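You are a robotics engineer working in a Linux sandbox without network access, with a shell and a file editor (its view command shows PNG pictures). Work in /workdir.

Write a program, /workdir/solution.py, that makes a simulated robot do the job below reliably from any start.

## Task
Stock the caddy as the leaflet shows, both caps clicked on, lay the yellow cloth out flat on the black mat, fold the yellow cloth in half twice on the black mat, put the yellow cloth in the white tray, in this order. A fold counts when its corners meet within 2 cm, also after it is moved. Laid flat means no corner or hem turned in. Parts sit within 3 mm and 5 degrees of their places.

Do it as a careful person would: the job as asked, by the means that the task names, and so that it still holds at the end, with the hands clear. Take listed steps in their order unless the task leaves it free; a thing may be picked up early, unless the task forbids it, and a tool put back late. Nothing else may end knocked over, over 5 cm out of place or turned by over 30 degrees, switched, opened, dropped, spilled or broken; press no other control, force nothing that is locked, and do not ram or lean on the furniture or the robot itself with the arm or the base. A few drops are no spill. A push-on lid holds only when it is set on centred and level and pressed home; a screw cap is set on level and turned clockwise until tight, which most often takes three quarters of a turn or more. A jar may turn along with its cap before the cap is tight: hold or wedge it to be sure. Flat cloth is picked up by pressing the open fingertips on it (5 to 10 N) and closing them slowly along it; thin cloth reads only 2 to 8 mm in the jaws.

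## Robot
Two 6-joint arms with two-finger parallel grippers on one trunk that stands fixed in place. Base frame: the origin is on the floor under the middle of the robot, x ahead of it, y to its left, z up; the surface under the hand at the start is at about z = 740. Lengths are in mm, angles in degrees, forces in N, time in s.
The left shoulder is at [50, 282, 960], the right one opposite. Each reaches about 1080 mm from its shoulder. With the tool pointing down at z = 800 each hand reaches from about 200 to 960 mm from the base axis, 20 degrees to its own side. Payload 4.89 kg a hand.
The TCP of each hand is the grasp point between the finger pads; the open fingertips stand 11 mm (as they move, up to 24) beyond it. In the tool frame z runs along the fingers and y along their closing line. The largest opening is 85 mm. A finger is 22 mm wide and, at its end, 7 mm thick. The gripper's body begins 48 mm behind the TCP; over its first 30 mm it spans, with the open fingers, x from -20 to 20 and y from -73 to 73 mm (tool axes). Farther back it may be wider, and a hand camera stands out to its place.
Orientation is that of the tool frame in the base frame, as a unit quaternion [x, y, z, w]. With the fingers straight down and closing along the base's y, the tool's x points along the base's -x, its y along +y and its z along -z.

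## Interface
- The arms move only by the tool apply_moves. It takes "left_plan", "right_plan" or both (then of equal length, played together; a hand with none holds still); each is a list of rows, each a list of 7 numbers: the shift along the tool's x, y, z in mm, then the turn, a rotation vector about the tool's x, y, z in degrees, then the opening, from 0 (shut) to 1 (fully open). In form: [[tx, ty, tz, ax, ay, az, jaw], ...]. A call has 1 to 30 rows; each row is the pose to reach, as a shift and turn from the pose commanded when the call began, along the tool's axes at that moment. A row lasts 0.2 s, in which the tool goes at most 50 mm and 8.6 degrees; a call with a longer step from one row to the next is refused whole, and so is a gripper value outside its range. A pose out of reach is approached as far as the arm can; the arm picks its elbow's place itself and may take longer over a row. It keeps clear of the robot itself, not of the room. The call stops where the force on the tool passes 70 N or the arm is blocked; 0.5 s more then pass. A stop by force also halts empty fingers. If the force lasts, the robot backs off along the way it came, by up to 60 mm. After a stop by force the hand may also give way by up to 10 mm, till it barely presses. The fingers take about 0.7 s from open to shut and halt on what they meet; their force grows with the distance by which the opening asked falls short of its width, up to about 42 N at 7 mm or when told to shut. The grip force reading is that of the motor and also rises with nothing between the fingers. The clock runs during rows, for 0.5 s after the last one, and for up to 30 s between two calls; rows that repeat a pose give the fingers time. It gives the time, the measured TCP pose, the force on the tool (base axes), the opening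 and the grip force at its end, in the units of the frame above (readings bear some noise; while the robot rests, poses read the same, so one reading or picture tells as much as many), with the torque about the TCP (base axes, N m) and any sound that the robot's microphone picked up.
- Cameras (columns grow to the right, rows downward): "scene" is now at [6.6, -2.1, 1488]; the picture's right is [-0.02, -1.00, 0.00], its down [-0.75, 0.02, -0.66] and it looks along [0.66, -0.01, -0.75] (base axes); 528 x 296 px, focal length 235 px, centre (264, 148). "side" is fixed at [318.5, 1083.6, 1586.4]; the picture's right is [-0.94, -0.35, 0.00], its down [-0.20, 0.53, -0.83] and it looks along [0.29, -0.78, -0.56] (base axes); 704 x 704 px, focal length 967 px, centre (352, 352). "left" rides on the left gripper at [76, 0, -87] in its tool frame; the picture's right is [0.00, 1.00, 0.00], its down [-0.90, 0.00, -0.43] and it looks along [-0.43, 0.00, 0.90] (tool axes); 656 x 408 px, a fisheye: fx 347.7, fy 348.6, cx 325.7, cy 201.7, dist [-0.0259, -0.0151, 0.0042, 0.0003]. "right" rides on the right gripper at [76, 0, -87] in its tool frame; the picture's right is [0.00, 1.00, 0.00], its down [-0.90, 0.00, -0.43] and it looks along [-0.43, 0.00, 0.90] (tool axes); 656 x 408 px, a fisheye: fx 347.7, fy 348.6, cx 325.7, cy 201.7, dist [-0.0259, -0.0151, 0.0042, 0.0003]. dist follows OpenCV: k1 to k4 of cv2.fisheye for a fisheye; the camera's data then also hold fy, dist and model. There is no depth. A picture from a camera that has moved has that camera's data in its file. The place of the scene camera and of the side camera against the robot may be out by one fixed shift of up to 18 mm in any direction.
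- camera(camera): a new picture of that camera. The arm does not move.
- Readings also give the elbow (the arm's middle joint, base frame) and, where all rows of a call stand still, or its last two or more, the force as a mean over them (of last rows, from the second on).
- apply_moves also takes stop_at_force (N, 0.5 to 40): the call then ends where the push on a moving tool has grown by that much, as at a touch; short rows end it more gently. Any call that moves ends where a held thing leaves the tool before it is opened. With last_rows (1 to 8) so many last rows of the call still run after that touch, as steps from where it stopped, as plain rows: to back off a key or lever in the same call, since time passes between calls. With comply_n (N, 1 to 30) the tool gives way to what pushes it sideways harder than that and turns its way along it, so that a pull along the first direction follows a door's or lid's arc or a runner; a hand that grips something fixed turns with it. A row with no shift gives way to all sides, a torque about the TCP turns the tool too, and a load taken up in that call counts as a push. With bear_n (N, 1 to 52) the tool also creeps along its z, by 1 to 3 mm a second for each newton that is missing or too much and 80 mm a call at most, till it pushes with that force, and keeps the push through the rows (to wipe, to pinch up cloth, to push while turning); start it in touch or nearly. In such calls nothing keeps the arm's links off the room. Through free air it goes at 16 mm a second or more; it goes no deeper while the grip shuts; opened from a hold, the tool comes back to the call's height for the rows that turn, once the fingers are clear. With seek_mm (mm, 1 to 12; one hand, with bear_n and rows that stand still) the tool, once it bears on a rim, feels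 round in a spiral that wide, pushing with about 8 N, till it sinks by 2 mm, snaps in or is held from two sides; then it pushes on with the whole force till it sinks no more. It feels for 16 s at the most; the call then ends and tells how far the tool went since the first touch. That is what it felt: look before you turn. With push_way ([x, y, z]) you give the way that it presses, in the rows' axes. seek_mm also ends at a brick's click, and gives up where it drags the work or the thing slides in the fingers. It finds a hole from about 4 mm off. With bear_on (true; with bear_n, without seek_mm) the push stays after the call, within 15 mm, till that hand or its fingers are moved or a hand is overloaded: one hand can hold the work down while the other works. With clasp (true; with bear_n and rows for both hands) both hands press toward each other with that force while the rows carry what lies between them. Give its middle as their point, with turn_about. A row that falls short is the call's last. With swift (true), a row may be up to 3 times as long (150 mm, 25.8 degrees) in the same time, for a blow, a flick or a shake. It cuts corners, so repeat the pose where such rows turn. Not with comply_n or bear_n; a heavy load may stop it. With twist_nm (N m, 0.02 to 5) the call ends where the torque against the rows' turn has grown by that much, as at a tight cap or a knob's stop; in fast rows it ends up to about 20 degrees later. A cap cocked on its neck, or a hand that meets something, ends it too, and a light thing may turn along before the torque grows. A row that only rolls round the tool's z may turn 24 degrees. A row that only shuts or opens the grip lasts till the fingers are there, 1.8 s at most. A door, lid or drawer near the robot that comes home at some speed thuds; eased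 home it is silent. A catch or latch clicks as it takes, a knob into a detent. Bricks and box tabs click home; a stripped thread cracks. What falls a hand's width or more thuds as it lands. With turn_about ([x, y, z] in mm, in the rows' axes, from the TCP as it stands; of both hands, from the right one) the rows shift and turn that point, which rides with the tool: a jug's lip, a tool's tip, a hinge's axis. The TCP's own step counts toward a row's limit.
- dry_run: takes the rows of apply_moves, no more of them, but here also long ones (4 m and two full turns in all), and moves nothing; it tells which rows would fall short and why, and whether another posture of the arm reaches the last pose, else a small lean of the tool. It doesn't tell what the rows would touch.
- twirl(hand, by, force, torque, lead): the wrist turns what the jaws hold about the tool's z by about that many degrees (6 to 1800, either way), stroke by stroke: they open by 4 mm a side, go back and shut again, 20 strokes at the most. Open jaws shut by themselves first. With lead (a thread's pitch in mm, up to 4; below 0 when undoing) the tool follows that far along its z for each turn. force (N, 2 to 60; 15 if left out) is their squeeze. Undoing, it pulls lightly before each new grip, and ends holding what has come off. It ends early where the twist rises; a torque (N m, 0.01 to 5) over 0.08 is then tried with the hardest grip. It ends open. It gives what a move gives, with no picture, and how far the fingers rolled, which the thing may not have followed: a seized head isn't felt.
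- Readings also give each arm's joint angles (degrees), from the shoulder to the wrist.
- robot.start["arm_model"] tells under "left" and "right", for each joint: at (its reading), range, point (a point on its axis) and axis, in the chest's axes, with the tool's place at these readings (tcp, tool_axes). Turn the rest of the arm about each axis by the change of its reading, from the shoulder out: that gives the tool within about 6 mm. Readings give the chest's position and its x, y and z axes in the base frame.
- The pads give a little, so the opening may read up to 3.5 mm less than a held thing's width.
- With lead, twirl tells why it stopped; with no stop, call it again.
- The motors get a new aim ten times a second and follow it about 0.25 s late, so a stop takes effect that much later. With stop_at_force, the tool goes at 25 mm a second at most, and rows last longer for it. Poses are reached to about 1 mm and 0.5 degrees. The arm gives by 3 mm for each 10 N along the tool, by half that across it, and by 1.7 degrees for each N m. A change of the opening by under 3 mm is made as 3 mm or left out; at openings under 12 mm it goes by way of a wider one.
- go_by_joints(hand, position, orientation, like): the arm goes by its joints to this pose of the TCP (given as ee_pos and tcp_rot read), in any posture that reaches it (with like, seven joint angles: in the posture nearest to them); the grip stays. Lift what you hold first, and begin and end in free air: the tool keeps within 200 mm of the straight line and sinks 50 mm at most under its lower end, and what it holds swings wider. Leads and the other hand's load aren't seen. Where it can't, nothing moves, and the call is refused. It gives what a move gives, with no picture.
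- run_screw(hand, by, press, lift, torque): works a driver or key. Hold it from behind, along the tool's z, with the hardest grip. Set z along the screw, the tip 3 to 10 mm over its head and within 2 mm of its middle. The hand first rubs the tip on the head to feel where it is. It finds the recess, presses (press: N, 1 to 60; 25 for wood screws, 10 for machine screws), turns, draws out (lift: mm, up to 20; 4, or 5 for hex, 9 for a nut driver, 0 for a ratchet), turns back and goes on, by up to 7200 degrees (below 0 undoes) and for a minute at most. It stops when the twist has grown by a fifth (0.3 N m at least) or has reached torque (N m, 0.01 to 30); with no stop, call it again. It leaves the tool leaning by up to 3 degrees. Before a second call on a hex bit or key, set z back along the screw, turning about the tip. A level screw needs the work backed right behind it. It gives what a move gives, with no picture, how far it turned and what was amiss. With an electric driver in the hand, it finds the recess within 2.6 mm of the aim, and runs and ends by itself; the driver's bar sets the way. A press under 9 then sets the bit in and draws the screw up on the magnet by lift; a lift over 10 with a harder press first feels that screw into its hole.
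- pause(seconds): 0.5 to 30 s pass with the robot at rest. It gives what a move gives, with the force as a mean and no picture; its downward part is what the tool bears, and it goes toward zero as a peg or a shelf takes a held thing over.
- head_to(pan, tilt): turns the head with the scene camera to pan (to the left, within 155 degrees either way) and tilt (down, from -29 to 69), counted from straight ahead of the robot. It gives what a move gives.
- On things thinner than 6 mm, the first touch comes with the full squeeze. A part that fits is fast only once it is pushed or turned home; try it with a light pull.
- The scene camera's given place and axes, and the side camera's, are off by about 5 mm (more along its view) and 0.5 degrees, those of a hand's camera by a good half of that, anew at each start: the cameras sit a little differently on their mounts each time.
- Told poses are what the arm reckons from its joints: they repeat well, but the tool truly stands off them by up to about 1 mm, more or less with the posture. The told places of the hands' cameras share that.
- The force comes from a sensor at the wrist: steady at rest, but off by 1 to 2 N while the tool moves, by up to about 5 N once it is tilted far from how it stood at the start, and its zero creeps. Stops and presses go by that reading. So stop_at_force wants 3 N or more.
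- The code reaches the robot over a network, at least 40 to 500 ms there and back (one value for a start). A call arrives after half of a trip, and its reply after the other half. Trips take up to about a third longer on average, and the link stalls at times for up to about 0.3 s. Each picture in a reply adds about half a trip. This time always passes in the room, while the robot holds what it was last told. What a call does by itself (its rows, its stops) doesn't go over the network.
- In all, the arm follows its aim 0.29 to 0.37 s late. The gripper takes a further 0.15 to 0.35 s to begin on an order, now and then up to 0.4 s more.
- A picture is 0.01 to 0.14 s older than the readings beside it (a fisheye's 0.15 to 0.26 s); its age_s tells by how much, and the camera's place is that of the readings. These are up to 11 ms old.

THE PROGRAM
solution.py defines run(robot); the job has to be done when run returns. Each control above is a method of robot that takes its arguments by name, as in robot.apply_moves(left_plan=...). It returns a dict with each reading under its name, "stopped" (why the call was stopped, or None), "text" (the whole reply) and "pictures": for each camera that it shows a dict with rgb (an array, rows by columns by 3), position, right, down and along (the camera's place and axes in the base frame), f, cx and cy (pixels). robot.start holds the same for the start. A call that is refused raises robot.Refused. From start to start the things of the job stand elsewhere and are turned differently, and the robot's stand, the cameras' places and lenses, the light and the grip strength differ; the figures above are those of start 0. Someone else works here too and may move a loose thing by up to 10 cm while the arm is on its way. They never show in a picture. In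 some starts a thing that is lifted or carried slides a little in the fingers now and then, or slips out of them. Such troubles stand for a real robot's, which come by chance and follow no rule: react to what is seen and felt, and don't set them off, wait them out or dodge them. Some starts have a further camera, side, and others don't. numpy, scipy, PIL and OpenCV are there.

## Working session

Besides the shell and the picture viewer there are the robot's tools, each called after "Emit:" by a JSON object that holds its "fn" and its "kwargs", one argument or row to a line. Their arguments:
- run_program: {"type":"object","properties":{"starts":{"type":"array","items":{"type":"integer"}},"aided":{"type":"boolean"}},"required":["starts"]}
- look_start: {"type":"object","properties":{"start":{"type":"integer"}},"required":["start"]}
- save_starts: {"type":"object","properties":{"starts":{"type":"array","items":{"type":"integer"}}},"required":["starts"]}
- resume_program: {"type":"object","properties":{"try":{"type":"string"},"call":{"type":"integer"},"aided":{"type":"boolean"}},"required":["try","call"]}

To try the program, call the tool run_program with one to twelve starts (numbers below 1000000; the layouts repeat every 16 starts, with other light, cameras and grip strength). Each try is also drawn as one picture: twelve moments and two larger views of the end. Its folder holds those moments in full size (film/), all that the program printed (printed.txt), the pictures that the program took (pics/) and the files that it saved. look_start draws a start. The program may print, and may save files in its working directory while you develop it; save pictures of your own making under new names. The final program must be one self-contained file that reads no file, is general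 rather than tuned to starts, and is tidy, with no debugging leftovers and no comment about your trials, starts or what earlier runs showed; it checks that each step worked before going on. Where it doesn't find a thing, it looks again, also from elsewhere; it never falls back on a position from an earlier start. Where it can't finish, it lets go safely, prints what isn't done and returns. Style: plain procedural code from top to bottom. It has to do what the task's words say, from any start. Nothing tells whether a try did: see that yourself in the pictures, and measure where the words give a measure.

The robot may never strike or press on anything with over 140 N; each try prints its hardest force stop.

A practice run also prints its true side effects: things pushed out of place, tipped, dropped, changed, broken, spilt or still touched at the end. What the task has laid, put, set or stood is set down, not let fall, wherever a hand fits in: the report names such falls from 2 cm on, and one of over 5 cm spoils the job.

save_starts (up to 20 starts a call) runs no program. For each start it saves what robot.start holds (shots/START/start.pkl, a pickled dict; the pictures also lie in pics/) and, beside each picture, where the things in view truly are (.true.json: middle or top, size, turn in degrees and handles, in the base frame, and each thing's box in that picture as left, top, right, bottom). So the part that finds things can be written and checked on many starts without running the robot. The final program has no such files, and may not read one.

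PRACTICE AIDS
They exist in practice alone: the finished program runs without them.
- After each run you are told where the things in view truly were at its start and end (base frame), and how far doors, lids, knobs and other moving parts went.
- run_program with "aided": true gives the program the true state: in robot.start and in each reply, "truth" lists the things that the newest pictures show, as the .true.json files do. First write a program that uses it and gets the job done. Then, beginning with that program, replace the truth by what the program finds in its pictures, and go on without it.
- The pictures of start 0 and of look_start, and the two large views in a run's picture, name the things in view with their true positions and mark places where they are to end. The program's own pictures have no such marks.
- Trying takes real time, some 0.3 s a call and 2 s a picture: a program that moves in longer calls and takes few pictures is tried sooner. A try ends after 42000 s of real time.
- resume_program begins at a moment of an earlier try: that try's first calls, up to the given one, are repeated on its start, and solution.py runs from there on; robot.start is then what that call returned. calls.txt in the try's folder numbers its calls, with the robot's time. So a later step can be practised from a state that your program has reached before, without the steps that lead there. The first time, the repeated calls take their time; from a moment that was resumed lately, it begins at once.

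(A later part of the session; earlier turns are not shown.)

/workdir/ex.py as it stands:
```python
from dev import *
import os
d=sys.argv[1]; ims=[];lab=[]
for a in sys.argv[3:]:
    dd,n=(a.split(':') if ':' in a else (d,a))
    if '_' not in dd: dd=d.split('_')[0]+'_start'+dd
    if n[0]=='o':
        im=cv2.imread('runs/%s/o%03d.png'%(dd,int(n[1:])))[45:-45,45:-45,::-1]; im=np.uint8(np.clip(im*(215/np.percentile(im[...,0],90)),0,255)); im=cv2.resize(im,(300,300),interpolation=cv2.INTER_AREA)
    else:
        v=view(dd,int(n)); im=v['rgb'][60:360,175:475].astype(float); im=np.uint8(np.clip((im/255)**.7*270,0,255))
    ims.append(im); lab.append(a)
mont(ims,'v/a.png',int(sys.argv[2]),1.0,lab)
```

```bash
cd /workdir && ls && ls src && wc -l src/* && cat e.sh lg.sh && ./lg.sh 036_start138 0 90 '#' | cut -c1-220
```

```text
M17.pkl
build.py
crop.py
dev.py
e.sh
ex.py
fake.py
kin.py
lg.sh
lib0.py
lst.py
m0.npy
mk.py
mont.py
om.py
pics
pst.py
runs
sh.sh
shots
solution.py
src
src_old1
src_old2
start0
summ.py
sv.py
t1.py
t10.py
t2.py
t3.py
t4.py
t5.py
t6.py
t7.py
t8.py
t9.py
top.py
tr.py
v
x_cloth.py
x_drop.py
x_e1.py
x_flip.py
x_lib.py
x_mid.py
x_p2.py
x_tmp.py
a_head.py
b_motion.py
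c_vision.py
d_parts.py
e_caddy.py
f_outline.py
g_handle.py
h_spread.py
i_fold.py
x_main.py
z_debug.py
  100 src/a_head.py
   79 src/b_motion.py
  274 src/c_vision.py
  152 src/d_parts.py
  348 src/e_caddy.py
  158 src/f_outline.py
  141 src/g_handle.py
  191 src/h_spread.py
   94 src/i_fold.py
   13 src/x_main.py
   54 src/z_debug.py
 1604 total
#!/bin/bash
./lg.sh $1 0 170 'yellow|TRUE|jaws|left the|approached' | sed -E "s/\('white tray[^)]*\) ?//" | cut -c1-130; python3 ex.py $1 ${2:-5} $(grep CAM runs/$1/log.txt | grep -v -E 'survey|scene|side' | cut -d' ' -f1) $(ls runs/$1 | grep '^o' | tail -1 | cut -c1-4)
#!/bin/bash
# lg.sh dir from to [pattern]
awk -v a=$2 -v b=$3 '/^[0-9]/{n=$1} n>=a&&n<=b' runs/$1/log.txt | grep -E "${4:-yellow|#|jaws|left the|real}" | sed -E "s/\('(cleaning|screen|dusting|swab|spray|battery|bit|pick|leaflet|black|teal)[^)]*\) ?//g; s/\('yellow cloth', //; s/, /,/g; s/\.[0-9]([],])/\1/g" | cut -c1-150
  # outline 2 True 0.99 [-163.39 -191.58] [155.19 106.91]
  # TRUE [[486,87,757],[527,-176,759],[815,-156,743],[775,127,743]] 0.96 759.00 gaps [266,286,289,292,392,409]
  # plan [0,0,0,0]
  # still there 0.97 119
  # still there 1.00 125
  # levels [1.53 1.13]
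  # lean left 40
  # lean right 40
  # levels [2.25 2.15]
  # outline 2 True 0.51 [-144.46 -192.74] [156.55 -36.94]
  # TRUE [[519,-183,748],[521,-179,747],[816,-158,743],[812,-150,756]] 0.50 765.00 gaps [5,16,293,295,296,298]
  # folded? 1 [-3.23 -0.36  4.75  8.68] 11.19 16.08
  # plan [0,0,0,0]
  # still there 0.95 124
  # still there 1.00 115
  # levels [2.16 1.76]
  # lean left 55
  # lean right 55
  # levels [3.25 4.15]
  # outline 2 True 0.27 [-152.17 -197.08] [  6.28 -35.42]
  # TRUE [[522,-181,744],[523,-179,743],[521,-186,755],[514,-177,746]] 0.27 759.00 gaps [2,9,10,12,14,15]
  # folded? 2 [1.44 4.31 5.18 6.15] 5.95 8.31
  # tray [ 596.2  -354.01] 2 0.79
  # still there 1.00 121
  # levels [2.62]
  # levels [4.95]
  # outline 2 True 0.26 [-143.56 -461.99] [  13.47 -303.39]
  # TRUE [[532,-290,750],[534,-291,748],[520,-311,755],[537,-291,753]] 0.27 769.00 gaps [3,6,6,25,25,26]
  # folded? 2 [-7.62 -5.63  9.49 12.7 ] 12.42 14.21
```

```bash
cd /workdir && cat src/g_handle.py src/i_fold.py
```

```text
# ---------------------------------------------------------------- handling the cloth

TRAY_HALF = 102.5
TRAY_RIM = 764.0
BITE = 32.0  # how much of a hem is gathered into the jaws


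def tray_pattern(xy):
    out = outside_box(xy, TRAY_HALF, TRAY_HALF)
    return np.where((out > -30) & (out < 12), -np.sign(out), 0)


def find_tray(robot, mat):
    """The middle of the tray's rim, and its axes."""
    for x, y in ((-70, -365), (-130, -440), (20, -300)):
        spot = on_mat(mat, x, y)
        for _ in range(2):
            rise(robot, ["right"], 900)
            view = look_from(robot, "right", at(spot, 1120), 0, 22)
            before = spot
            spot, yaw, score = match_plan([view], "white", TRAY_RIM, spot - 280, spot + 280, tray_pattern, 170, range(-44, 46, 2), 3)
            trace("tray", spot, yaw, score)
            if score < 0.5:
                break
            if length(spot - before) < 50:
                return at(spot, TRAY_RIM), turn(UP * yaw)
    raise Stuck("the white tray was not found")


def off_caddy(room, points):
    return outside_box(in_mat(room["caddy"], points), *CADDY_HALF)


def awkwardness(room, hand, points):
    """How far points lie out of a hand's reach, off the table or too near to what stands on it."""
    x, y = in_mat(room["mat"], points).T
    off_rim = np.abs(outside_box(in_mat(room["tray"], points), TRAY_HALF, TRAY_HALF))
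    limits = [overreach(hand, at(points, 840)), -MAT_HALF[0] + 12 - x, x - np.where(y > -330, 220, 300), -480 - y,
              4 * (30 - off_rim), 4 * (60 - off_caddy(room, points))]
    return np.maximum(limits, 0).sum(0)


def fingertips(hand):
    place, axes = pose(hand)
    return place + axes[:, 2] * tip(0)


def tips_at(point, yaw, lean=(0.0, 0.0)):
    """The pose with the shut fingertips at a point and the hand leaning toward lean, whose length is in degrees."""
    axes = turn(at(left_of(np.asarray(lean, float)), 0)) @ down(yaw)
    return point - axes[:, 2] * tip(0), axes


def grip_at(room, anchor, outward, liked=50):
    """A way to set the fingers on the cloth: the inner one at anchor, the outer one outward of it, and the yaw."""
    yaw = liked + wrap(heading(outward) + 90 - liked, 180)
    room_for_camera = [off_caddy(room, anchor + 20 * outward + side * CAMERA[0] * toward(yaw)) for side in (-1, 1)]
    return anchor, outward, yaw + 180 * (room_for_camera[0] < min(35, room_for_camera[1]))


def stance(grip, opening, z, drop):
    """The goal that has the inner fingertip over the grip's anchor at height z, and the outer one lower by drop."""
    anchor, outward, yaw = grip
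    axes = tips_at(np.zeros(3), yaw, outward * np.degrees(drop / max(opening + 7, 23)))[1]
    return at(anchor, z) - axes[:, 2] * tip(opening) + axes[:, 1] * np.sign(axes[:2, 1] @ outward) * opening / 2, axes, opening


def hover(robot, grips, opening, drop):
    """Bring the fingers down to just over the cloth. True if nothing was in the way."""
    high = 900 if any(length(pose(hand)[0][:2] - grip[0]) > 90 for hand, grip in grips.items()) else 830
    rise(robot, grips, high)
    ways = {hand: [stance(grip, opening, z, drop) for z in (high - 25, high - 35, MAT + 50)] for hand, grip in grips.items()}
    if not go_through(robot, ways, settle=1):
        return False
    go_all(robot, {hand: stance(grip, opening, MAT + 12, drop) for hand, grip in grips.items()}, step=5, stop_at_force=6)
    return all(pose(hand)[0][2] - tip(opening) < MAT + 18 for hand in grips)


def work_fingers(robot, grips, openings, drop):
    """Press the fingers on the cloth and take them through these openings, while the inner ones stay in their places."""
    first = openings[0]
    play(robot, {hand: [(*pose(hand), first)] * 9 for hand in grips}, bear_n=7)
    levels = {hand: pose(hand)[0][2] - stance(grip, first, 0, drop)[0][2] for hand, grip in grips.items()}
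    trace("levels", np.array(list(levels.values())) - MAT)
    play(robot, {hand: [stance(grip, opening, levels[hand], drop) for opening in openings] for hand, grip in grips.items()}, bear_n=7)


def has_cloth(hand):
    return asked[hand] == 0 and now[hand + "_width"] > 0.4


def pinch(robot, outline, grips, bite=BITE, drop=0.5):
    """Gather the cloth between each anchor and the edge into the jaws. True if all hands then hold it."""
    todo, opening = grips, bite + 10
    for _ in range(2):
        if not hover(robot, todo, opening, drop):
            return False
        if todo is grips and not all(still_there(look(robot, hand), outline, grip[0]) for hand, grip in grips.items()):
            return False
        work_fingers(robot, todo, [*np.linspace(opening, 12, int(opening / 6)), 0, 0, 0, 0], drop)
        go_all(robot, {hand: (pose(hand)[0] + 12 * UP,) for hand in todo}, step=5)
        keep("shot", [look(robot, hand) for hand in todo])
        todo = {hand: (anchor - 8 * outward, outward, yaw) for hand, (anchor, outward, yaw) in todo.items() if not has_cloth(hand)}
        opening += 12
        if not todo:
            break
    return all(has_cloth(hand) for hand in grips)


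def iron(robot, grips, widest):
    """Hold the cloth with the inner fingers and smooth it outward with the outer ones."""
    if hover(robot, grips, 12, -1.3):
        work_fingers(robot, grips, np.linspace(12, widest, int(widest / 6)), -1.3)
    rise(robot, grips, 830)
    keep("shot", [look(robot, hand) for hand in grips])


def carry(robot, ways, **options):
    """Take the cloth through way points. True if the hands got there and still hold it."""
    return go_through(robot, ways, **options) and all(has_cloth(hand) for hand in ways)


def draw_off(robot, hands, opening):
    """Open the fingers and draw them back along their length."""
    jaws(robot, hands, opening)
    back = {hand: pose(hand)[0] - 40 * pose(hand)[1][:, 2] for hand in hands}
    go_through(robot, {hand: [(place,), (at(place, 850),)] for hand, place in back.items()}, step=15)


def leave_cloth(robot, mat, hands):
    """Bring whatever cloth these hands hold down to the table, open them and lift them clear."""
    holding = [hand for hand in hands if has_cloth(hand)]
    if holding:
        over_table = {hand: pose(hand)[0] + mat[1][:, 0] * max(0, -195 - in_mat(mat, fingertips(hand))[0]) for hand in holding}
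        go_all(robot, {hand: (at(place, min(place[2], 860)),) for hand, place in over_table.items()}, ease=2)
        go_all(robot, {hand: (at(place, min(place[2], 790)),) for hand, place in over_table.items()}, step=5, stop_at_force=5)
    if any(asked[hand] == 0 for hand in hands):
        jaws(robot, hands, 50)
    rise(robot, hands, 900, step=30)


# ---------------------------------------------------------------- folding the cloth and putting it away

def plan_fold(room, outline, way, margins, likes, swapped=False):
    """For a fold along a way: where the hands take the hem that lies farthest back, and where they let it go."""
    back_left, back_right, front_right, front_left = quad_toward(outline, way)
    way = unit(front_left + front_right - back_left - back_right)
    order = 1 if swapped else -1
    grips = hem_grips(room, outline, *[back_left, back_right][::order], -way, margins, likes)
    ends = hem_grips(room, outline, *[front_left, front_right][::order], way, margins, likes)
    trace("plan", [float(awkwardness(room, h, g[h][0] + 20 * g[h][1]).round()) for g in (grips, ends) for h in HANDS])
    return (grips, ends) if handy(room, grips) and handy(room, ends) else None


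def plan_first_fold(room, outline):
    """The left hem goes onto the right one. The far corner is for the hand that reaches it more easily."""
    return plan_fold(room, outline, -room["mat"][1][:2, 1], (V["in1"], V["in1"]), (0, 0), swapped=outline[:, 1].mean() > 0)


def plan_second_fold(room, outline):
    """The far end goes onto the near one."""
    return plan_fold(room, outline, -room["mat"][1][:2, 0], V["in2"], (-90, 90))


def fold(robot, outline, grips, ends, layers, leans):
    """Take a hem over in an arc, leaning the hands as far as they reach so that it isn't creased, and smooth it down."""
    if not pinch(robot, outline, grips, drop=1.2 * layers):
        return
    ways = {}
    for hand, (end, way, yaw) in ends.items():
        start, end = grips[hand][0], end + V["over"] * way
        lean = next((lean for lean in leans if overreach(hand, at(end, MAT + 60), tips_at(np.zeros(3), 0, way * lean)[1][:, 2]) < -15), 0)
        low = 6 + 3 * layers + lean / 5
        ways[hand] = [tips_at(at((start + end - np.cos(a) * (end - start)) / 2, MAT + low + (80 - low) * np.sin(a)), yaw, way * lean * ramp(a, 0.8, 2.6))
                      for a in np.linspace(0.35, np.pi, 9)]
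        trace("lean", hand, lean)
    if carry(robot, ways, step=25, ease=2, settle=1):
        keep("shot", [look(robot, hand) for hand in HANDS])
        draw_off(robot, HANDS, 24)
        iron(robot, {hand: (end - 30 * way, way, yaw) for hand, (end, way, yaw) in ends.items()}, 68)


def put_away(robot, room, outline):
    """Take the folded cloth by its last crease, turn it toward the tray and draw it over the rim."""
    tray = room["tray"] = find_tray(robot, room["mat"])
    quad = quad_toward(outline, -room["mat"][1][:2, 0])
    outward = left_of(unit(quad[0] - quad[1]))
    anchor, _, yaw = grip = grip_at(room, quad[:2].mean(0) - V["bite3"] * outward, outward, 90)
    if not pinch(robot, outline, {"right": grip}, V["bite3"], 3):
        return
    middle, goal = quad.mean(0), tray[0][:2]
    way = toward(heading(goal - middle) + wrap(heading(tray[1][:, 0]) - heading(goal - middle), 90))
    swing_by = wrap(heading(way) - heading(outward))
    path = []
    for share in np.linspace(0, 1, 4):
        ahead = toward(heading(outward) + share * swing_by)
        path.append(tips_at(at(middle + (length(anchor - middle) + 10 + 30 * share) * ahead, MAT + 30), yaw + share * swing_by, 35 * ahead))
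    path += [tips_at(at(goal + far * way, MAT + z), yaw + swing_by, 35 * way) for far, z in ((-130, 55), (-20, 52), (38, 28))]
    if carry(robot, {"right": path}, step=20, ease=3):
        keep("shot", look(robot, "right"))
        draw_off(robot, ["right"], 30)
        iron(robot, {"right": (goal + 5 * way, way, yaw + swing_by)}, 60)


def in_tray(tray, outline):
    return outside_box(in_mat(tray, outline), TRAY_HALF, TRAY_HALF).max() < -2


def fold_and_put_away(robot, mat, caddy):
    """Each step is judged by how the cloth lies after it. One that changed nothing is repeated; after a spoilt one all begins again."""
    room = dict(mat=mat, caddy=caddy, tray=find_tray(robot, mat), middle=middle_for_cloth(mat, caddy))
    outline, folds = see_cloth(robot, mat), 0
    for _ in range(20):
        if folds == 0:
            outline = spread_cloth(robot, room, outline)
            trace("DO fold1")
            fold(robot, outline, *plan_first_fold(room, outline), 1, V["lean1"])
        elif folds == 1:
            trace("DO fold2")
            fold(robot, outline, *plan_second_fold(room, outline), 2, V["lean2"])
        else:
            trace("DO tray")
            put_away(robot, room, outline)
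        outline = stand_back(robot, mat)
        if folds == 2 and lies_folded(outline, 2) and in_tray(room["tray"], outline):
            return
        if on_the_mat(mat, outline) and folds > 0 and lies_folded(outline, 2):
            folds = 2
        elif on_the_mat(mat, outline) and folds < 2 and lies_folded(outline, 1) and plan_second_fold(room, outline):
            folds = 1
        else:
            folds = 0
    raise Stuck("the cloth could not be folded and put in the tray")
```

```bash
cd /workdir && cat src/a_head.py src/b_motion.py src/f_outline.py src/h_spread.py
```

```text
"""Stock the cleaning caddy, then lay the yellow cloth flat, fold it twice and put it in the tray."""
import cv2
import numpy as np
from scipy.optimize import least_squares
from scipy.spatial.transform import Rotation

TABLE = 740.0
MAT = 742.0
UP = np.array([0.0, 0.0, 1.0])
HANDS = ("left", "right")
SIDE = {"left": 1, "right": -1}
ARM_BASE = {hand: np.array([60.0, 420.0 * side]) for hand, side in SIDE.items()}
WRIST_OFFSET = 133.0
FULL = 85.0  # widest opening of the jaws
CAMERA = np.array([76.0, 0.0, -87.0])  # place of a hand's camera in its tool frame

now = {}    # the latest readings
asked = {}  # the opening last asked of each hand, mm
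mount = {}  # how each hand's camera sits off its told place: shift in mm, turn in degrees
neutral = {}  # the mat's colour in each hand's camera, which all other colours are judged against


class Stuck(Exception):
    """A step of the job can't be finished."""


# ---------------------------------------------------------------- geometry

def unit(v):
    v = np.asarray(v, float)
    return v / np.maximum(np.linalg.norm(v, axis=-1, keepdims=True), 1e-9)


def length(v):
    return np.linalg.norm(v, axis=-1)


def heading(v):
    return np.degrees(np.arctan2(v[1], v[0]))


def toward(angle):
    a = np.radians(angle)
    return np.stack([np.cos(a), np.sin(a)], -1)


def wrap(angle, period=360):
    return (angle + period / 2) % period - period / 2


def at(xy, z):
    """Points with the given plan position at height z."""
    xy = np.asarray(xy, float)[..., :2]
    return np.concatenate([xy, np.broadcast_to(z, xy.shape[:-1])[..., None]], -1)


def turn(rotvec):
    return Rotation.from_rotvec(np.array(rotvec, float), degrees=True).as_matrix()


def rotvec(matrix):
    return Rotation.from_matrix(matrix).as_rotvec(degrees=True)


def swing(a, b):
    """The shortest turn that takes direction a to direction b."""
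    axis = np.cross(a, b)
    return turn(unit(axis) * np.degrees(np.arctan2(length(axis), np.dot(a, b))))


def down(yaw, pitch=0.0):
    """Tool pointing down. Its camera looks toward yaw, and a negative pitch leans the fingers that way."""
    return turn(UP * yaw) @ turn([0, pitch, 0]) @ np.diag([-1.0, 1.0, -1.0])


def middle_yaw(hand, place):
    """The yaw at which the wrist is in the middle of its range when the tool points down at this place."""
    out = np.asarray(place)[:2] - ARM_BASE[hand]
    return heading(out) + SIDE[hand] * np.degrees(np.arcsin(min(1, WRIST_OFFSET / length(out))))


def lean_and_yaw(hand, place, axes):
    lean = swing(-UP, axes[:, 2])
    middle = middle_yaw(hand, place)
    return np.r_[rotvec(lean), middle + wrap(heading(-(lean.T @ axes)[:, 0]) - middle)]


def overreach(hand, place, pointing=-UP):
    """By how much a place of the TCP, with the fingers pointing this way, is out of reach."""
    return length(place - 265 * (pointing + UP) - at(ARM_BASE[hand], 670)) - 912


def tip(opening):
    """How far the fingertips stand beyond the TCP."""
    return np.sqrt(57.15 ** 2 - (opening / 2 - 5.8) ** 2) - 32.8


def ramp(value, zero, one):
    return np.clip((value - zero) / (one - zero), 0, 1)


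# ---------------------------------------------------------------- moving

def pose(hand, readings=now):
    return np.array(readings[hand + "_ee_pos"], float), Rotation.from_quat(readings[hand + "_tcp_rot"]).as_matrix()


def note(reply):
    now.clear()
    now.update(reply)


def fell_short(reply):
    return any("approached as far" in key for key in reply)


def as_rows(path, place, axes):
    return [[*map(float, (p - place) @ axes), *map(float, rotvec(axes.T @ a)), float(w / FULL)] for p, a, w in path]


def play(robot, paths, **options):
    """Run one path of (place, axes, opening) a hand. True if it ran to its end."""
    for first in range(0, len(next(iter(paths.values()))), 30):
        plans = {hand + "_plan": as_rows(path[first:first + 30], *(path[first - 1][:2] if first else pose(hand)))
                 for hand, path in paths.items()}
        asked.update({hand: path[:first + 30][-1][2] for hand, path in paths.items()})
        note(robot.apply_moves(**plans, **options))
        if now["stopped"] or fell_short(now):
            return False
    return True


def go_through(robot, ways, step=45, ease=1, settle=0, **options):
    """Take each hand through its list of goals (place, axes, opening); what is None or left out stays as it is."""
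    knots, openings = {}, dict(asked)
    for hand, goals in ways.items():
        state = [*pose(hand), asked[hand]]
        knots[hand] = []
        for goal in [(), *goals]:
            state = [old if new is None else new for old, new in zip(state, (*goal, None, None, None))]
            knots[hand].append(np.r_[state[0], lean_and_yaw(hand, *state[:2])])
        openings[hand] = state[2]
    spans = np.diff(list(knots.values()), axis=1)
    rows = np.maximum(length(spans[..., :3]) / step, (length(spans[..., 3:6]) + np.abs(spans[..., 6])) / 8.2).max(0)
    times = np.r_[0, np.cumsum(rows + 1e-6)]
    count = int(np.ceil(times[-1]))
    ticks = times[-1] * np.r_[np.cumsum(np.convolve(np.ones(count) / count, np.ones(ease) / ease)), np.ones(settle)]
    paths = {}
    for hand in ways:
        states = np.transpose([np.interp(ticks, times, column) for column in np.transpose(knots[hand])])
        paths[hand] = [(v[:3], turn(v[3:6]) @ down(v[6]), openings[hand]) for v in states]
    return play(robot, paths, **options)


def go_all(robot, goals, **options):
    return go_through(robot, {hand: [goal] for hand, goal in goals.items()}, **options)


def go(robot, hand, place=None, axes=None, opening=None, **options):
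    return go_all(robot, {hand: (place, axes, opening)}, **options)


def shift(robot, hand, by, **options):
    return go(robot, hand, pose(hand)[0] + by, **options)


def rise(robot, hands, z, **options):
    low = {hand: (at(pose(hand)[0], z),) for hand in hands if pose(hand)[0][2] < z - 3}
    return not low or go_all(robot, low, **options)


def jaws(robot, hands, opening):
    return play(robot, {hand: [(*pose(hand), opening)] for hand in hands})


def park(robot, hands):
    rise(robot, hands, 900)
    go_all(robot, {hand: ([430, 440 * SIDE[hand], 1000], down(0), FULL) for hand in hands})



# ---------------------------------------------------------------- seeing the cloth

CLOTH = 290.0  # the length of its sides


def left_of(v):
    return np.stack([-v[..., 1], v[..., 0]], -1)


def area_of(outline):
    return cv2.contourArea(np.float32(outline), True)


def depth_in(outline, point):
    """How far a point lies inside an outline; negative outside."""
    return cv2.pointPolygonTest(np.float32(outline), (float(point[0]), float(point[1])), True)


def trace_outline(views, low, high, z=MAT + 2):
    """The cloth's outline in plan, anticlockwise with a point every 2 mm, and whether all of it was in view."""
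    grid = at(plan_grid(low, high, 1.5), z)
    seen = sum(shown(view, grid) for view in views)
    weights = [shown(view, grid) * unit(view["position"] - grid)[..., 2] ** 16 for view in views]
    yellow = sum(w * colour_at(view, "yellow", grid) for w, view in zip(weights, views)) / (sum(weights) + 1e-12)
    blobs = cv2.findContours(np.uint8(cv2.GaussianBlur(yellow, (0, 0), 0.7).T > 0.5), cv2.RETR_EXTERNAL, cv2.CHAIN_APPROX_NONE)[0]
    cells = max(blobs, key=cv2.contourArea)[:, 0] if blobs else None
    if cells is None or cv2.contourArea(cells) < 900:
        return None, False
    whole = (cv2.erode(np.uint8(seen > 0.5), np.ones((7, 7)))[tuple(cells.T)] == 0).sum() < 4
    points = np.mean([np.roll(grid[tuple(cells.T)][:, :2], k, 0) for k in (-1, 0, 1)], 0)
    points = points if area_of(points) > 0 else points[::-1]
    along = np.r_[0, np.cumsum(length(np.diff(points, axis=0)))]
    return np.transpose([np.interp(np.arange(0, along[-1], 2), along, column) for column in points.T]), whole


def see_cloth(robot, mat, hand="right"):
    """The cloth's outline, from as many views as it takes to see all of it."""
    views, outline = [], None
    for x, y, pitch in ((-170, 50 * SIDE[hand], 5), (-10, 70 * SIDE[hand], 0), (50, -330, -12), (-170, -330, 5), (-60, 150, -10)):
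        if hand == "right" or y > -200:
            rise(robot, [hand], 900)
            views.append(look_from(robot, hand, at(on_mat(mat, x, y), 1170), 0, pitch))
            outline, whole = trace_outline(views, mat[0][:2] - [330, 600], mat[0][:2] + [560, 450])
            if whole and len(views) > 1:
                break
    if outline is None:
        raise Stuck("the yellow cloth was not found")
    trace("outline", len(views), whole, area_of(outline) / CLOTH ** 2, in_mat(mat, outline).min(0), in_mat(mat, outline).max(0))
    keep("outline", (views, outline))
    return outline


def corners_of(outline):
    """The outline's sharp corners: their index, place, the ways of the sides before and after, and their angle."""
    before, after = np.roll(outline, 18, 0) - outline, np.roll(outline, -18, 0) - outline
    angles = (heading(before.T) - heading(after.T)) % 360
    sharpest = angles <= np.min([np.roll(angles, k) for k in range(-12, 13)], 0)
    corners = []
    for i in np.flatnonzero(sharpest & (angles < 128)):
        sides = [outline[(i + way * np.arange(6, 31)) % len(outline)] for way in (-1, 1)]
        back, ahead = (unit(side[-8:].mean(0) - side[:8].mean(0)) for side in sides)
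        corners.append(dict(index=i, place=outline[i], back=back, ahead=ahead, angle=(heading(back) - heading(ahead)) % 360))
    return corners


def stretch_of(outline, first, last):
    return outline[np.arange(first, first + (last - first) % len(outline) + 1) % len(outline)]


def bow_of(points):
    """How far a stretch of outline strays from the straight line between its ends."""
    return np.abs((points - points[0]) @ left_of(unit(points[-1] - points[0]))).max()


def whole_hems(outline):
    """The stretches of the outline that look like a whole hem: their two corners, and how far they are from perfect."""
    corners, hems = corners_of(outline), []
    for a, b in zip(corners, corners[1:] + corners[:1]):
        span = length(b["place"] - a["place"])
        if CLOTH - 50 < span < CLOTH + 14:
            bow = bow_of(stretch_of(outline, a["index"], b["index"]))
            flaw = abs(span - CLOTH) / 40 + bow / 30 + (abs(a["angle"] - 90) + abs(b["angle"] - 90)) / 40
            if flaw < 2.2:
                hems.append((a, b, flaw))
    return hems


def quad_of(outline):
    """The corners, anticlockwise, of the four-sided figure whose sides best follow the outline."""
    corners = cv2.boxPoints(cv2.minAreaRect(np.float32(outline))).astype(float)
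    corners = corners if area_of(corners) > 0 else corners[::-1]
    ends = [length(outline - corner).argmin() for corner in corners]
    lines = []
    for k in range(4):
        side = stretch_of(outline, ends[k], ends[(k + 1) % 4])
        if len(side) < 20:
            return corners
        way, point = cv2.fitLine(np.float32(side[4:-4]), cv2.DIST_HUBER, 0, 0.01, 0.01).reshape(2, 2)
        lines.append(np.r_[left_of(way), -left_of(way) @ point])
    meets = np.cross(np.roll(lines, 1, 0), lines)
    return meets[:, :2] / meets[:, 2:] if np.abs(meets[:, 2]).min() > 0.5 else corners


def quad_toward(outline, way):
    """The outline's four corners, anticlockwise, beginning with the two that lie farthest back along a way."""
    quad = quad_of(outline)
    return np.roll(quad, -((quad + np.roll(quad, -1, 0)) @ way).argmin(), 0)


def sides_of(quad):
    return length(np.roll(quad, -1, 0) - quad)


def nearest_on(outline, point):
    return outline[length(outline - point).argmin()]


def turned_in(outline):
    """Where corners and hems fall short of the outline's four-sided figure: how far, the place, and the way outward."""
    quad, flaws = quad_of(outline), []
    for a, b in zip(quad, np.roll(quad, -1, 0)):
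        flaws.append((-depth_in(outline, a), a, unit(a - quad.mean(0))))
        worst = min(np.linspace(a, b, 21)[4:-4], key=lambda point: depth_in(outline, point))
        flaws.append((-depth_in(outline, worst), worst, left_of(unit(a - b))))
    trace("flat?", area_of(outline) / CLOTH ** 2, sides_of(quad), np.array([flaw[0] for flaw in flaws[1::2]]), np.array([flaw[0] for flaw in flaws[::2]]))
    return [flaw for flaw in flaws if flaw[0] > 8.5]


def on_the_mat(mat, outline):
    return outside_box(in_mat(mat, outline), *MAT_HALF).max() < -3


def lies_flat(outline):
    """Whether the whole cloth is spread out, with no corner or hem turned in."""
    return area_of(outline) > 0.96 * CLOTH ** 2 and sides_of(quad_of(outline)).min() > CLOTH - 10 and not turned_in(outline)


def lies_folded(outline, folds):
    """Whether the outline is that of the cloth folded in half so often. Layers that are askew make it too large."""
    quad = quad_of(outline)
    halves = CLOTH / 2 + 3
    surplus = np.sort(sides_of(quad)) - [halves, halves, *[CLOTH if folds == 1 else halves] * 2]
    ragged = max(abs(depth_in(quad, point)) for point in outline)
    blunt = max(-depth_in(outline, corner) for corner in quad)
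    trace("folded?", folds, surplus, ragged, blunt)
    return -12 < surplus.min() and surplus.max() < 14 and ragged < 12 and blunt < 16


def still_there(view, outline, place):
    """Whether the cloth near a place still lies as the outline has it."""
    spots = plan_grid(place[:2] - 70, place[:2] + 71, 10).reshape(-1, 2)
    depths = np.array([depth_in(outline, spot) for spot in spots])
    telling = (np.abs(depths) > 12) & (shown(view, at(spots, MAT)) > 0.9)
    agree = ((colour_at(view, "yellow", at(spots, MAT)) > 0.4) == (depths > 0))[telling]
    trace("still there", agree.mean(), len(agree))
    return agree.sum() >= 0.8 * len(agree)


# ---------------------------------------------------------------- laying the cloth out

def middle_for_cloth(mat, caddy):
    """Where on the mat to lay the cloth: in easy reach of both hands and well away from the caddy."""
    caddy_y = in_mat(mat, [on_mat(caddy, x, 0) for x in (-CADDY_HALF[0], CADDY_HALF[0])])[:, 1].min()
    return np.clip(635 - mat[0][0], -55, 40), np.clip(caddy_y - 250, -70, -30)


def tip_grip(room, outline, point, bite, liked=50):
    inward = unit(outline[length(outline - point) < 50].mean(0) - point)
    if depth_in(outline, point + 25 * inward) < 5:
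        inward = unit(outline.mean(0) - point)
    return grip_at(room, point + bite * inward, -inward, liked)


def take_tip(robot, room, outline, hand, merit, liked=50):
    """Pinch the cloth at that point of its outline which has the most merit and is not awkward to get at."""
    awkward = awkwardness(room, hand, outline)
    best = (merit - 3 * awkward).argmax()
    trace("tip", in_mat(room["mat"], outline[best]), awkward[best])
    return awkward[best] < 25 and pinch(robot, outline, {hand: tip_grip(room, outline, outline[best], V["tip"], liked)}, V["tip"])


def take_outermost(robot, room, outline, attempt):
    """Pinch one of the cloth's outermost tips with the right hand; another one at each attempt."""
    merit = length(outline - outline.mean(0))
    for _ in range(attempt % 3):
        merit[length(outline - outline[(merit - 3 * awkwardness(room, "right", outline)).argmax()]) < 40] -= 150
    return take_tip(robot, room, outline, "right", merit)


def lay_train(robot, mat):
    """Let the cloth hang from the right hand and drag it across the mat, so that it trails out straight."""
    far, near = on_mat(mat, 165, 50), on_mat(mat, -255, -200)
    lean = -45 * unit(far - ARM_BASE["right"])
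    lift = [(at(pose("right")[0], 930) + at(lean, 0),), tips_at(at(on_mat(mat, 60, -120), MAT + 390), 60, lean), tips_at(at(far, MAT + 370), 60, lean)]
    drag = [tips_at(at((far + near) / 2, MAT + 130), 60), tips_at(at(near, MAT + 45), 60)]
    return carry(robot, {"right": lift}, step=35, ease=5, settle=2) and carry(robot, {"right": drag}, ease=2)


def take_trailing_corner(robot, room, hand, spot, merit_of, liked):
    """While the other hand holds the cloth, look at a spot on the mat and pinch the best point of the outline."""
    mat = room["mat"]
    view = look_from(robot, hand, at(on_mat(mat, *spot), 1130), 0, 12)
    outline, _ = trace_outline([view], mat[0][:2] - [220, 300], mat[0][:2] + [280, 280])
    keep("outline", ([view], outline))
    if outline is None:
        return False
    apart = length(outline - fingertips(HANDS[hand == "left"])[:2])
    return apart.max() > 210 and take_tip(robot, room, outline, hand, merit_of(outline, apart) - 1e4 * (apart < 200), liked)


def between_hands(room, span, x, z, lean=0.0):
    """Poses of both hands, side by side over the mat and leaning toward the robot."""
    mat, yaw = room["mat"], heading(room["mat"][1][:, 0])
    return {hand: tips_at(at(on_mat(mat, x, room["middle"][1] + side * span / 2), MAT + z), yaw + 90, -lean * toward(yaw))
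            for hand, side in SIDE.items()}


def span_now():
    return length(fingertips("left") - fingertips("right"))


def carry_between(robot, room, stations, span=None, **options):
    poses = [between_hands(room, span or span_now(), *station) for station in stations]
    return carry(robot, {hand: [both[hand] for both in poses] for hand in HANDS}, **options)


def hang_between(robot, room, widest):
    """Lift the cloth by both hands, swing it round till it hangs across the mat, and draw it out."""
    left, right = fingertips("left"), fingertips("right")
    first, last = heading(left - right), heading(room["mat"][1][:, 1])
    yaws = {hand: lean_and_yaw(hand, *pose(hand))[3] for hand in HANDS}
    ways = {hand: [] for hand in HANDS}
    for share, z in ((0, 70), (0.25, 180), (0.5, 250), (0.75, 300), (1, 320)):
        middle = (1 - share) * (left + right)[:2] / 2 + share * on_mat(room["mat"], *room["middle"])
        across = toward(first + share * wrap(last - first)) * (span_now() / 2 - 8 * np.sin(np.pi * share))
        for hand, side in SIDE.items():
            ways[hand].append(tips_at(at(middle + side * across, MAT + z), (1 - share) * yaws[hand] + share * last))
    if not carry(robot, ways, step=35, ease=4):
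        return False
    if span_now() < widest - 10:
        carry_between(robot, room, [(room["middle"][0], 320)], widest, step=3, stop_at_force=3)
    keep("shot", robot.camera(camera="scene"))
    return all(has_cloth(hand) for hand in HANDS)


def lay_down(robot, room):
    """Lay the hanging cloth down toward the robot, and sweep the hem that was held out flat."""
    near, far = room["middle"][0] - CLOTH / 2, room["middle"][0] + CLOTH / 2
    if carry_between(robot, room, [(far + 45, 310, 20), (far + 45, 280, 20), (near + 80, 45), (near + 30, 7)], ease=3):
        jaws(robot, HANDS, 50)
        sweep = [room["mat"][1] @ step for step in ((0, 0, -3), (-65, 0, -3), (-80, 0, 30))]
        go_through(robot, {hand: [(pose(hand)[0] + step,) for step in sweep] for hand in HANDS}, step=12)


def open_out(robot, room):
    """From the right hand's hold on any part of the cloth, get hold of two neighbouring corners and lay it down.

    What trails farthest behind one hand is a corner. What trails farthest behind a line drawn through a corner
    is a neighbour of that corner.
    """
    def behind_hand(outline, apart):
        return apart

    def behind_line(outline, apart):
        return in_mat(room["mat"], outline)[:, 0] - np.maximum(apart - CLOTH, 0)

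    if not (lay_train(robot, room["mat"]) and take_trailing_corner(robot, room, "left", (0, 0), behind_hand, 30)
            and hang_between(robot, room, 300)
            and carry_between(robot, room, [(170, 310, 20), (170, 260, 20), (-90, 100), (-190, 60)], ease=3)):
        return
    leave_cloth(robot, room["mat"], ["right"])
    if take_trailing_corner(robot, room, "right", (10, -70), behind_line, 90) and hang_between(robot, room, CLOTH - 40):
        lay_down(robot, room)


def hem_grips(room, outline, left, right, outward, margins=(14, 14), likes=None):
    """Grips for both hands on the hem between two corners."""
    along = unit(left - right)
    points = left - margins[0] * along, right + margins[1] * along
    return {hand: grip_at(room, nearest_on(outline, point) - BITE * outward, outward, liked)
            for hand, point, liked in zip(HANDS, points, likes or [heading(along)] * 2)}


def handy(room, grips):
    return all(awkwardness(room, hand, grip[0] + 20 * grip[1]) == 0 for hand, grip in grips.items())


def best_hem(room, outline):
    """Grips on the hem that promises most. The far one is liked best, for laying by it turns what is tucked under up."""
    if area_of(outline) > 0.88 * CLOTH ** 2:
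        quad = quad_of(outline)
        short = [max(0, -depth_in(outline, corner)) for corner in quad]
        hems = [(quad[k - 1], quad[k], 1.3 * short[k - 1], 1.3 * short[k], (short[k - 1] + short[k]) / 80) for k in range(4)]
    else:
        hems = [(a["place"], b["place"], 0, 0, flaw) for a, b, flaw in whole_hems(outline)]
    choices = []
    for a, b, short_a, short_b, flaw in hems:
        outward = left_of(unit(a - b))
        for left, right, shorts in ((a, b, (short_a, short_b)), (b, a, (short_b, short_a))):
            grips = hem_grips(room, outline, left, right, outward, np.clip(shorts, 15, 45))
            if -5 < heading(left - right) < 130 and handy(room, grips):
                choices.append((flaw - 0.5 * outward[0], grips))
    trace("hems", [round(float(hem[-1]), 2) for hem in hems], [round(float(choice[0]), 2) for choice in choices])
    return min(choices, key=lambda choice: choice[0])[1] if choices else None


def iron_out(robot, room, flaws):
    """Smooth out corners and hems that are turned in on top."""
    for short, place, outward in flaws:
        hand = min(HANDS, key=lambda hand: length(place - ARM_BASE[hand]))
        if awkwardness(room, hand, place - 15 * outward) == 0:
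            park(robot, [other for other in HANDS if other != hand])
            iron(robot, {hand: grip_at(room, place - (2 * short + 28) * outward, outward)}, min(2 * short + 32, 84))


def spread_cloth(robot, room, outline):
    """Work on the cloth till it lies flat on the mat, ready to be folded. Gives its outline."""
    mat = room["mat"]
    starts = lays = ironings = 0
    for _ in range(40):
        if lies_flat(outline) and on_the_mat(mat, outline) and plan_first_fold(room, outline):
            return outline
        flaws = turned_in(outline) if area_of(outline) > 0.88 * CLOTH ** 2 else []
        grips = best_hem(room, outline) if area_of(outline) > 0.4 * CLOTH ** 2 and lays < 5 else None
        if flaws and ironings == 0:
            trace("DO iron")
            iron_out(robot, room, flaws)
            ironings += 1
        elif grips:
            trace("DO hem")
            if pinch(robot, outline, grips) and hang_between(robot, room, 0):
                lay_down(robot, room)
            lays, ironings = lays + 1, 0
        else:
            trace("DO open")
            if take_outermost(robot, room, outline, starts):
                open_out(robot, room)
            starts, lays, ironings = starts + 1, 0, 0
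        outline = stand_back(robot, mat)
    raise Stuck("the cloth could not be laid out flat")


def stand_back(robot, mat):
    """Let go of the cloth and see how it lies."""
    leave_cloth(robot, mat, HANDS)
    park(robot, ["left"])
    return see_cloth(robot, mat)
```

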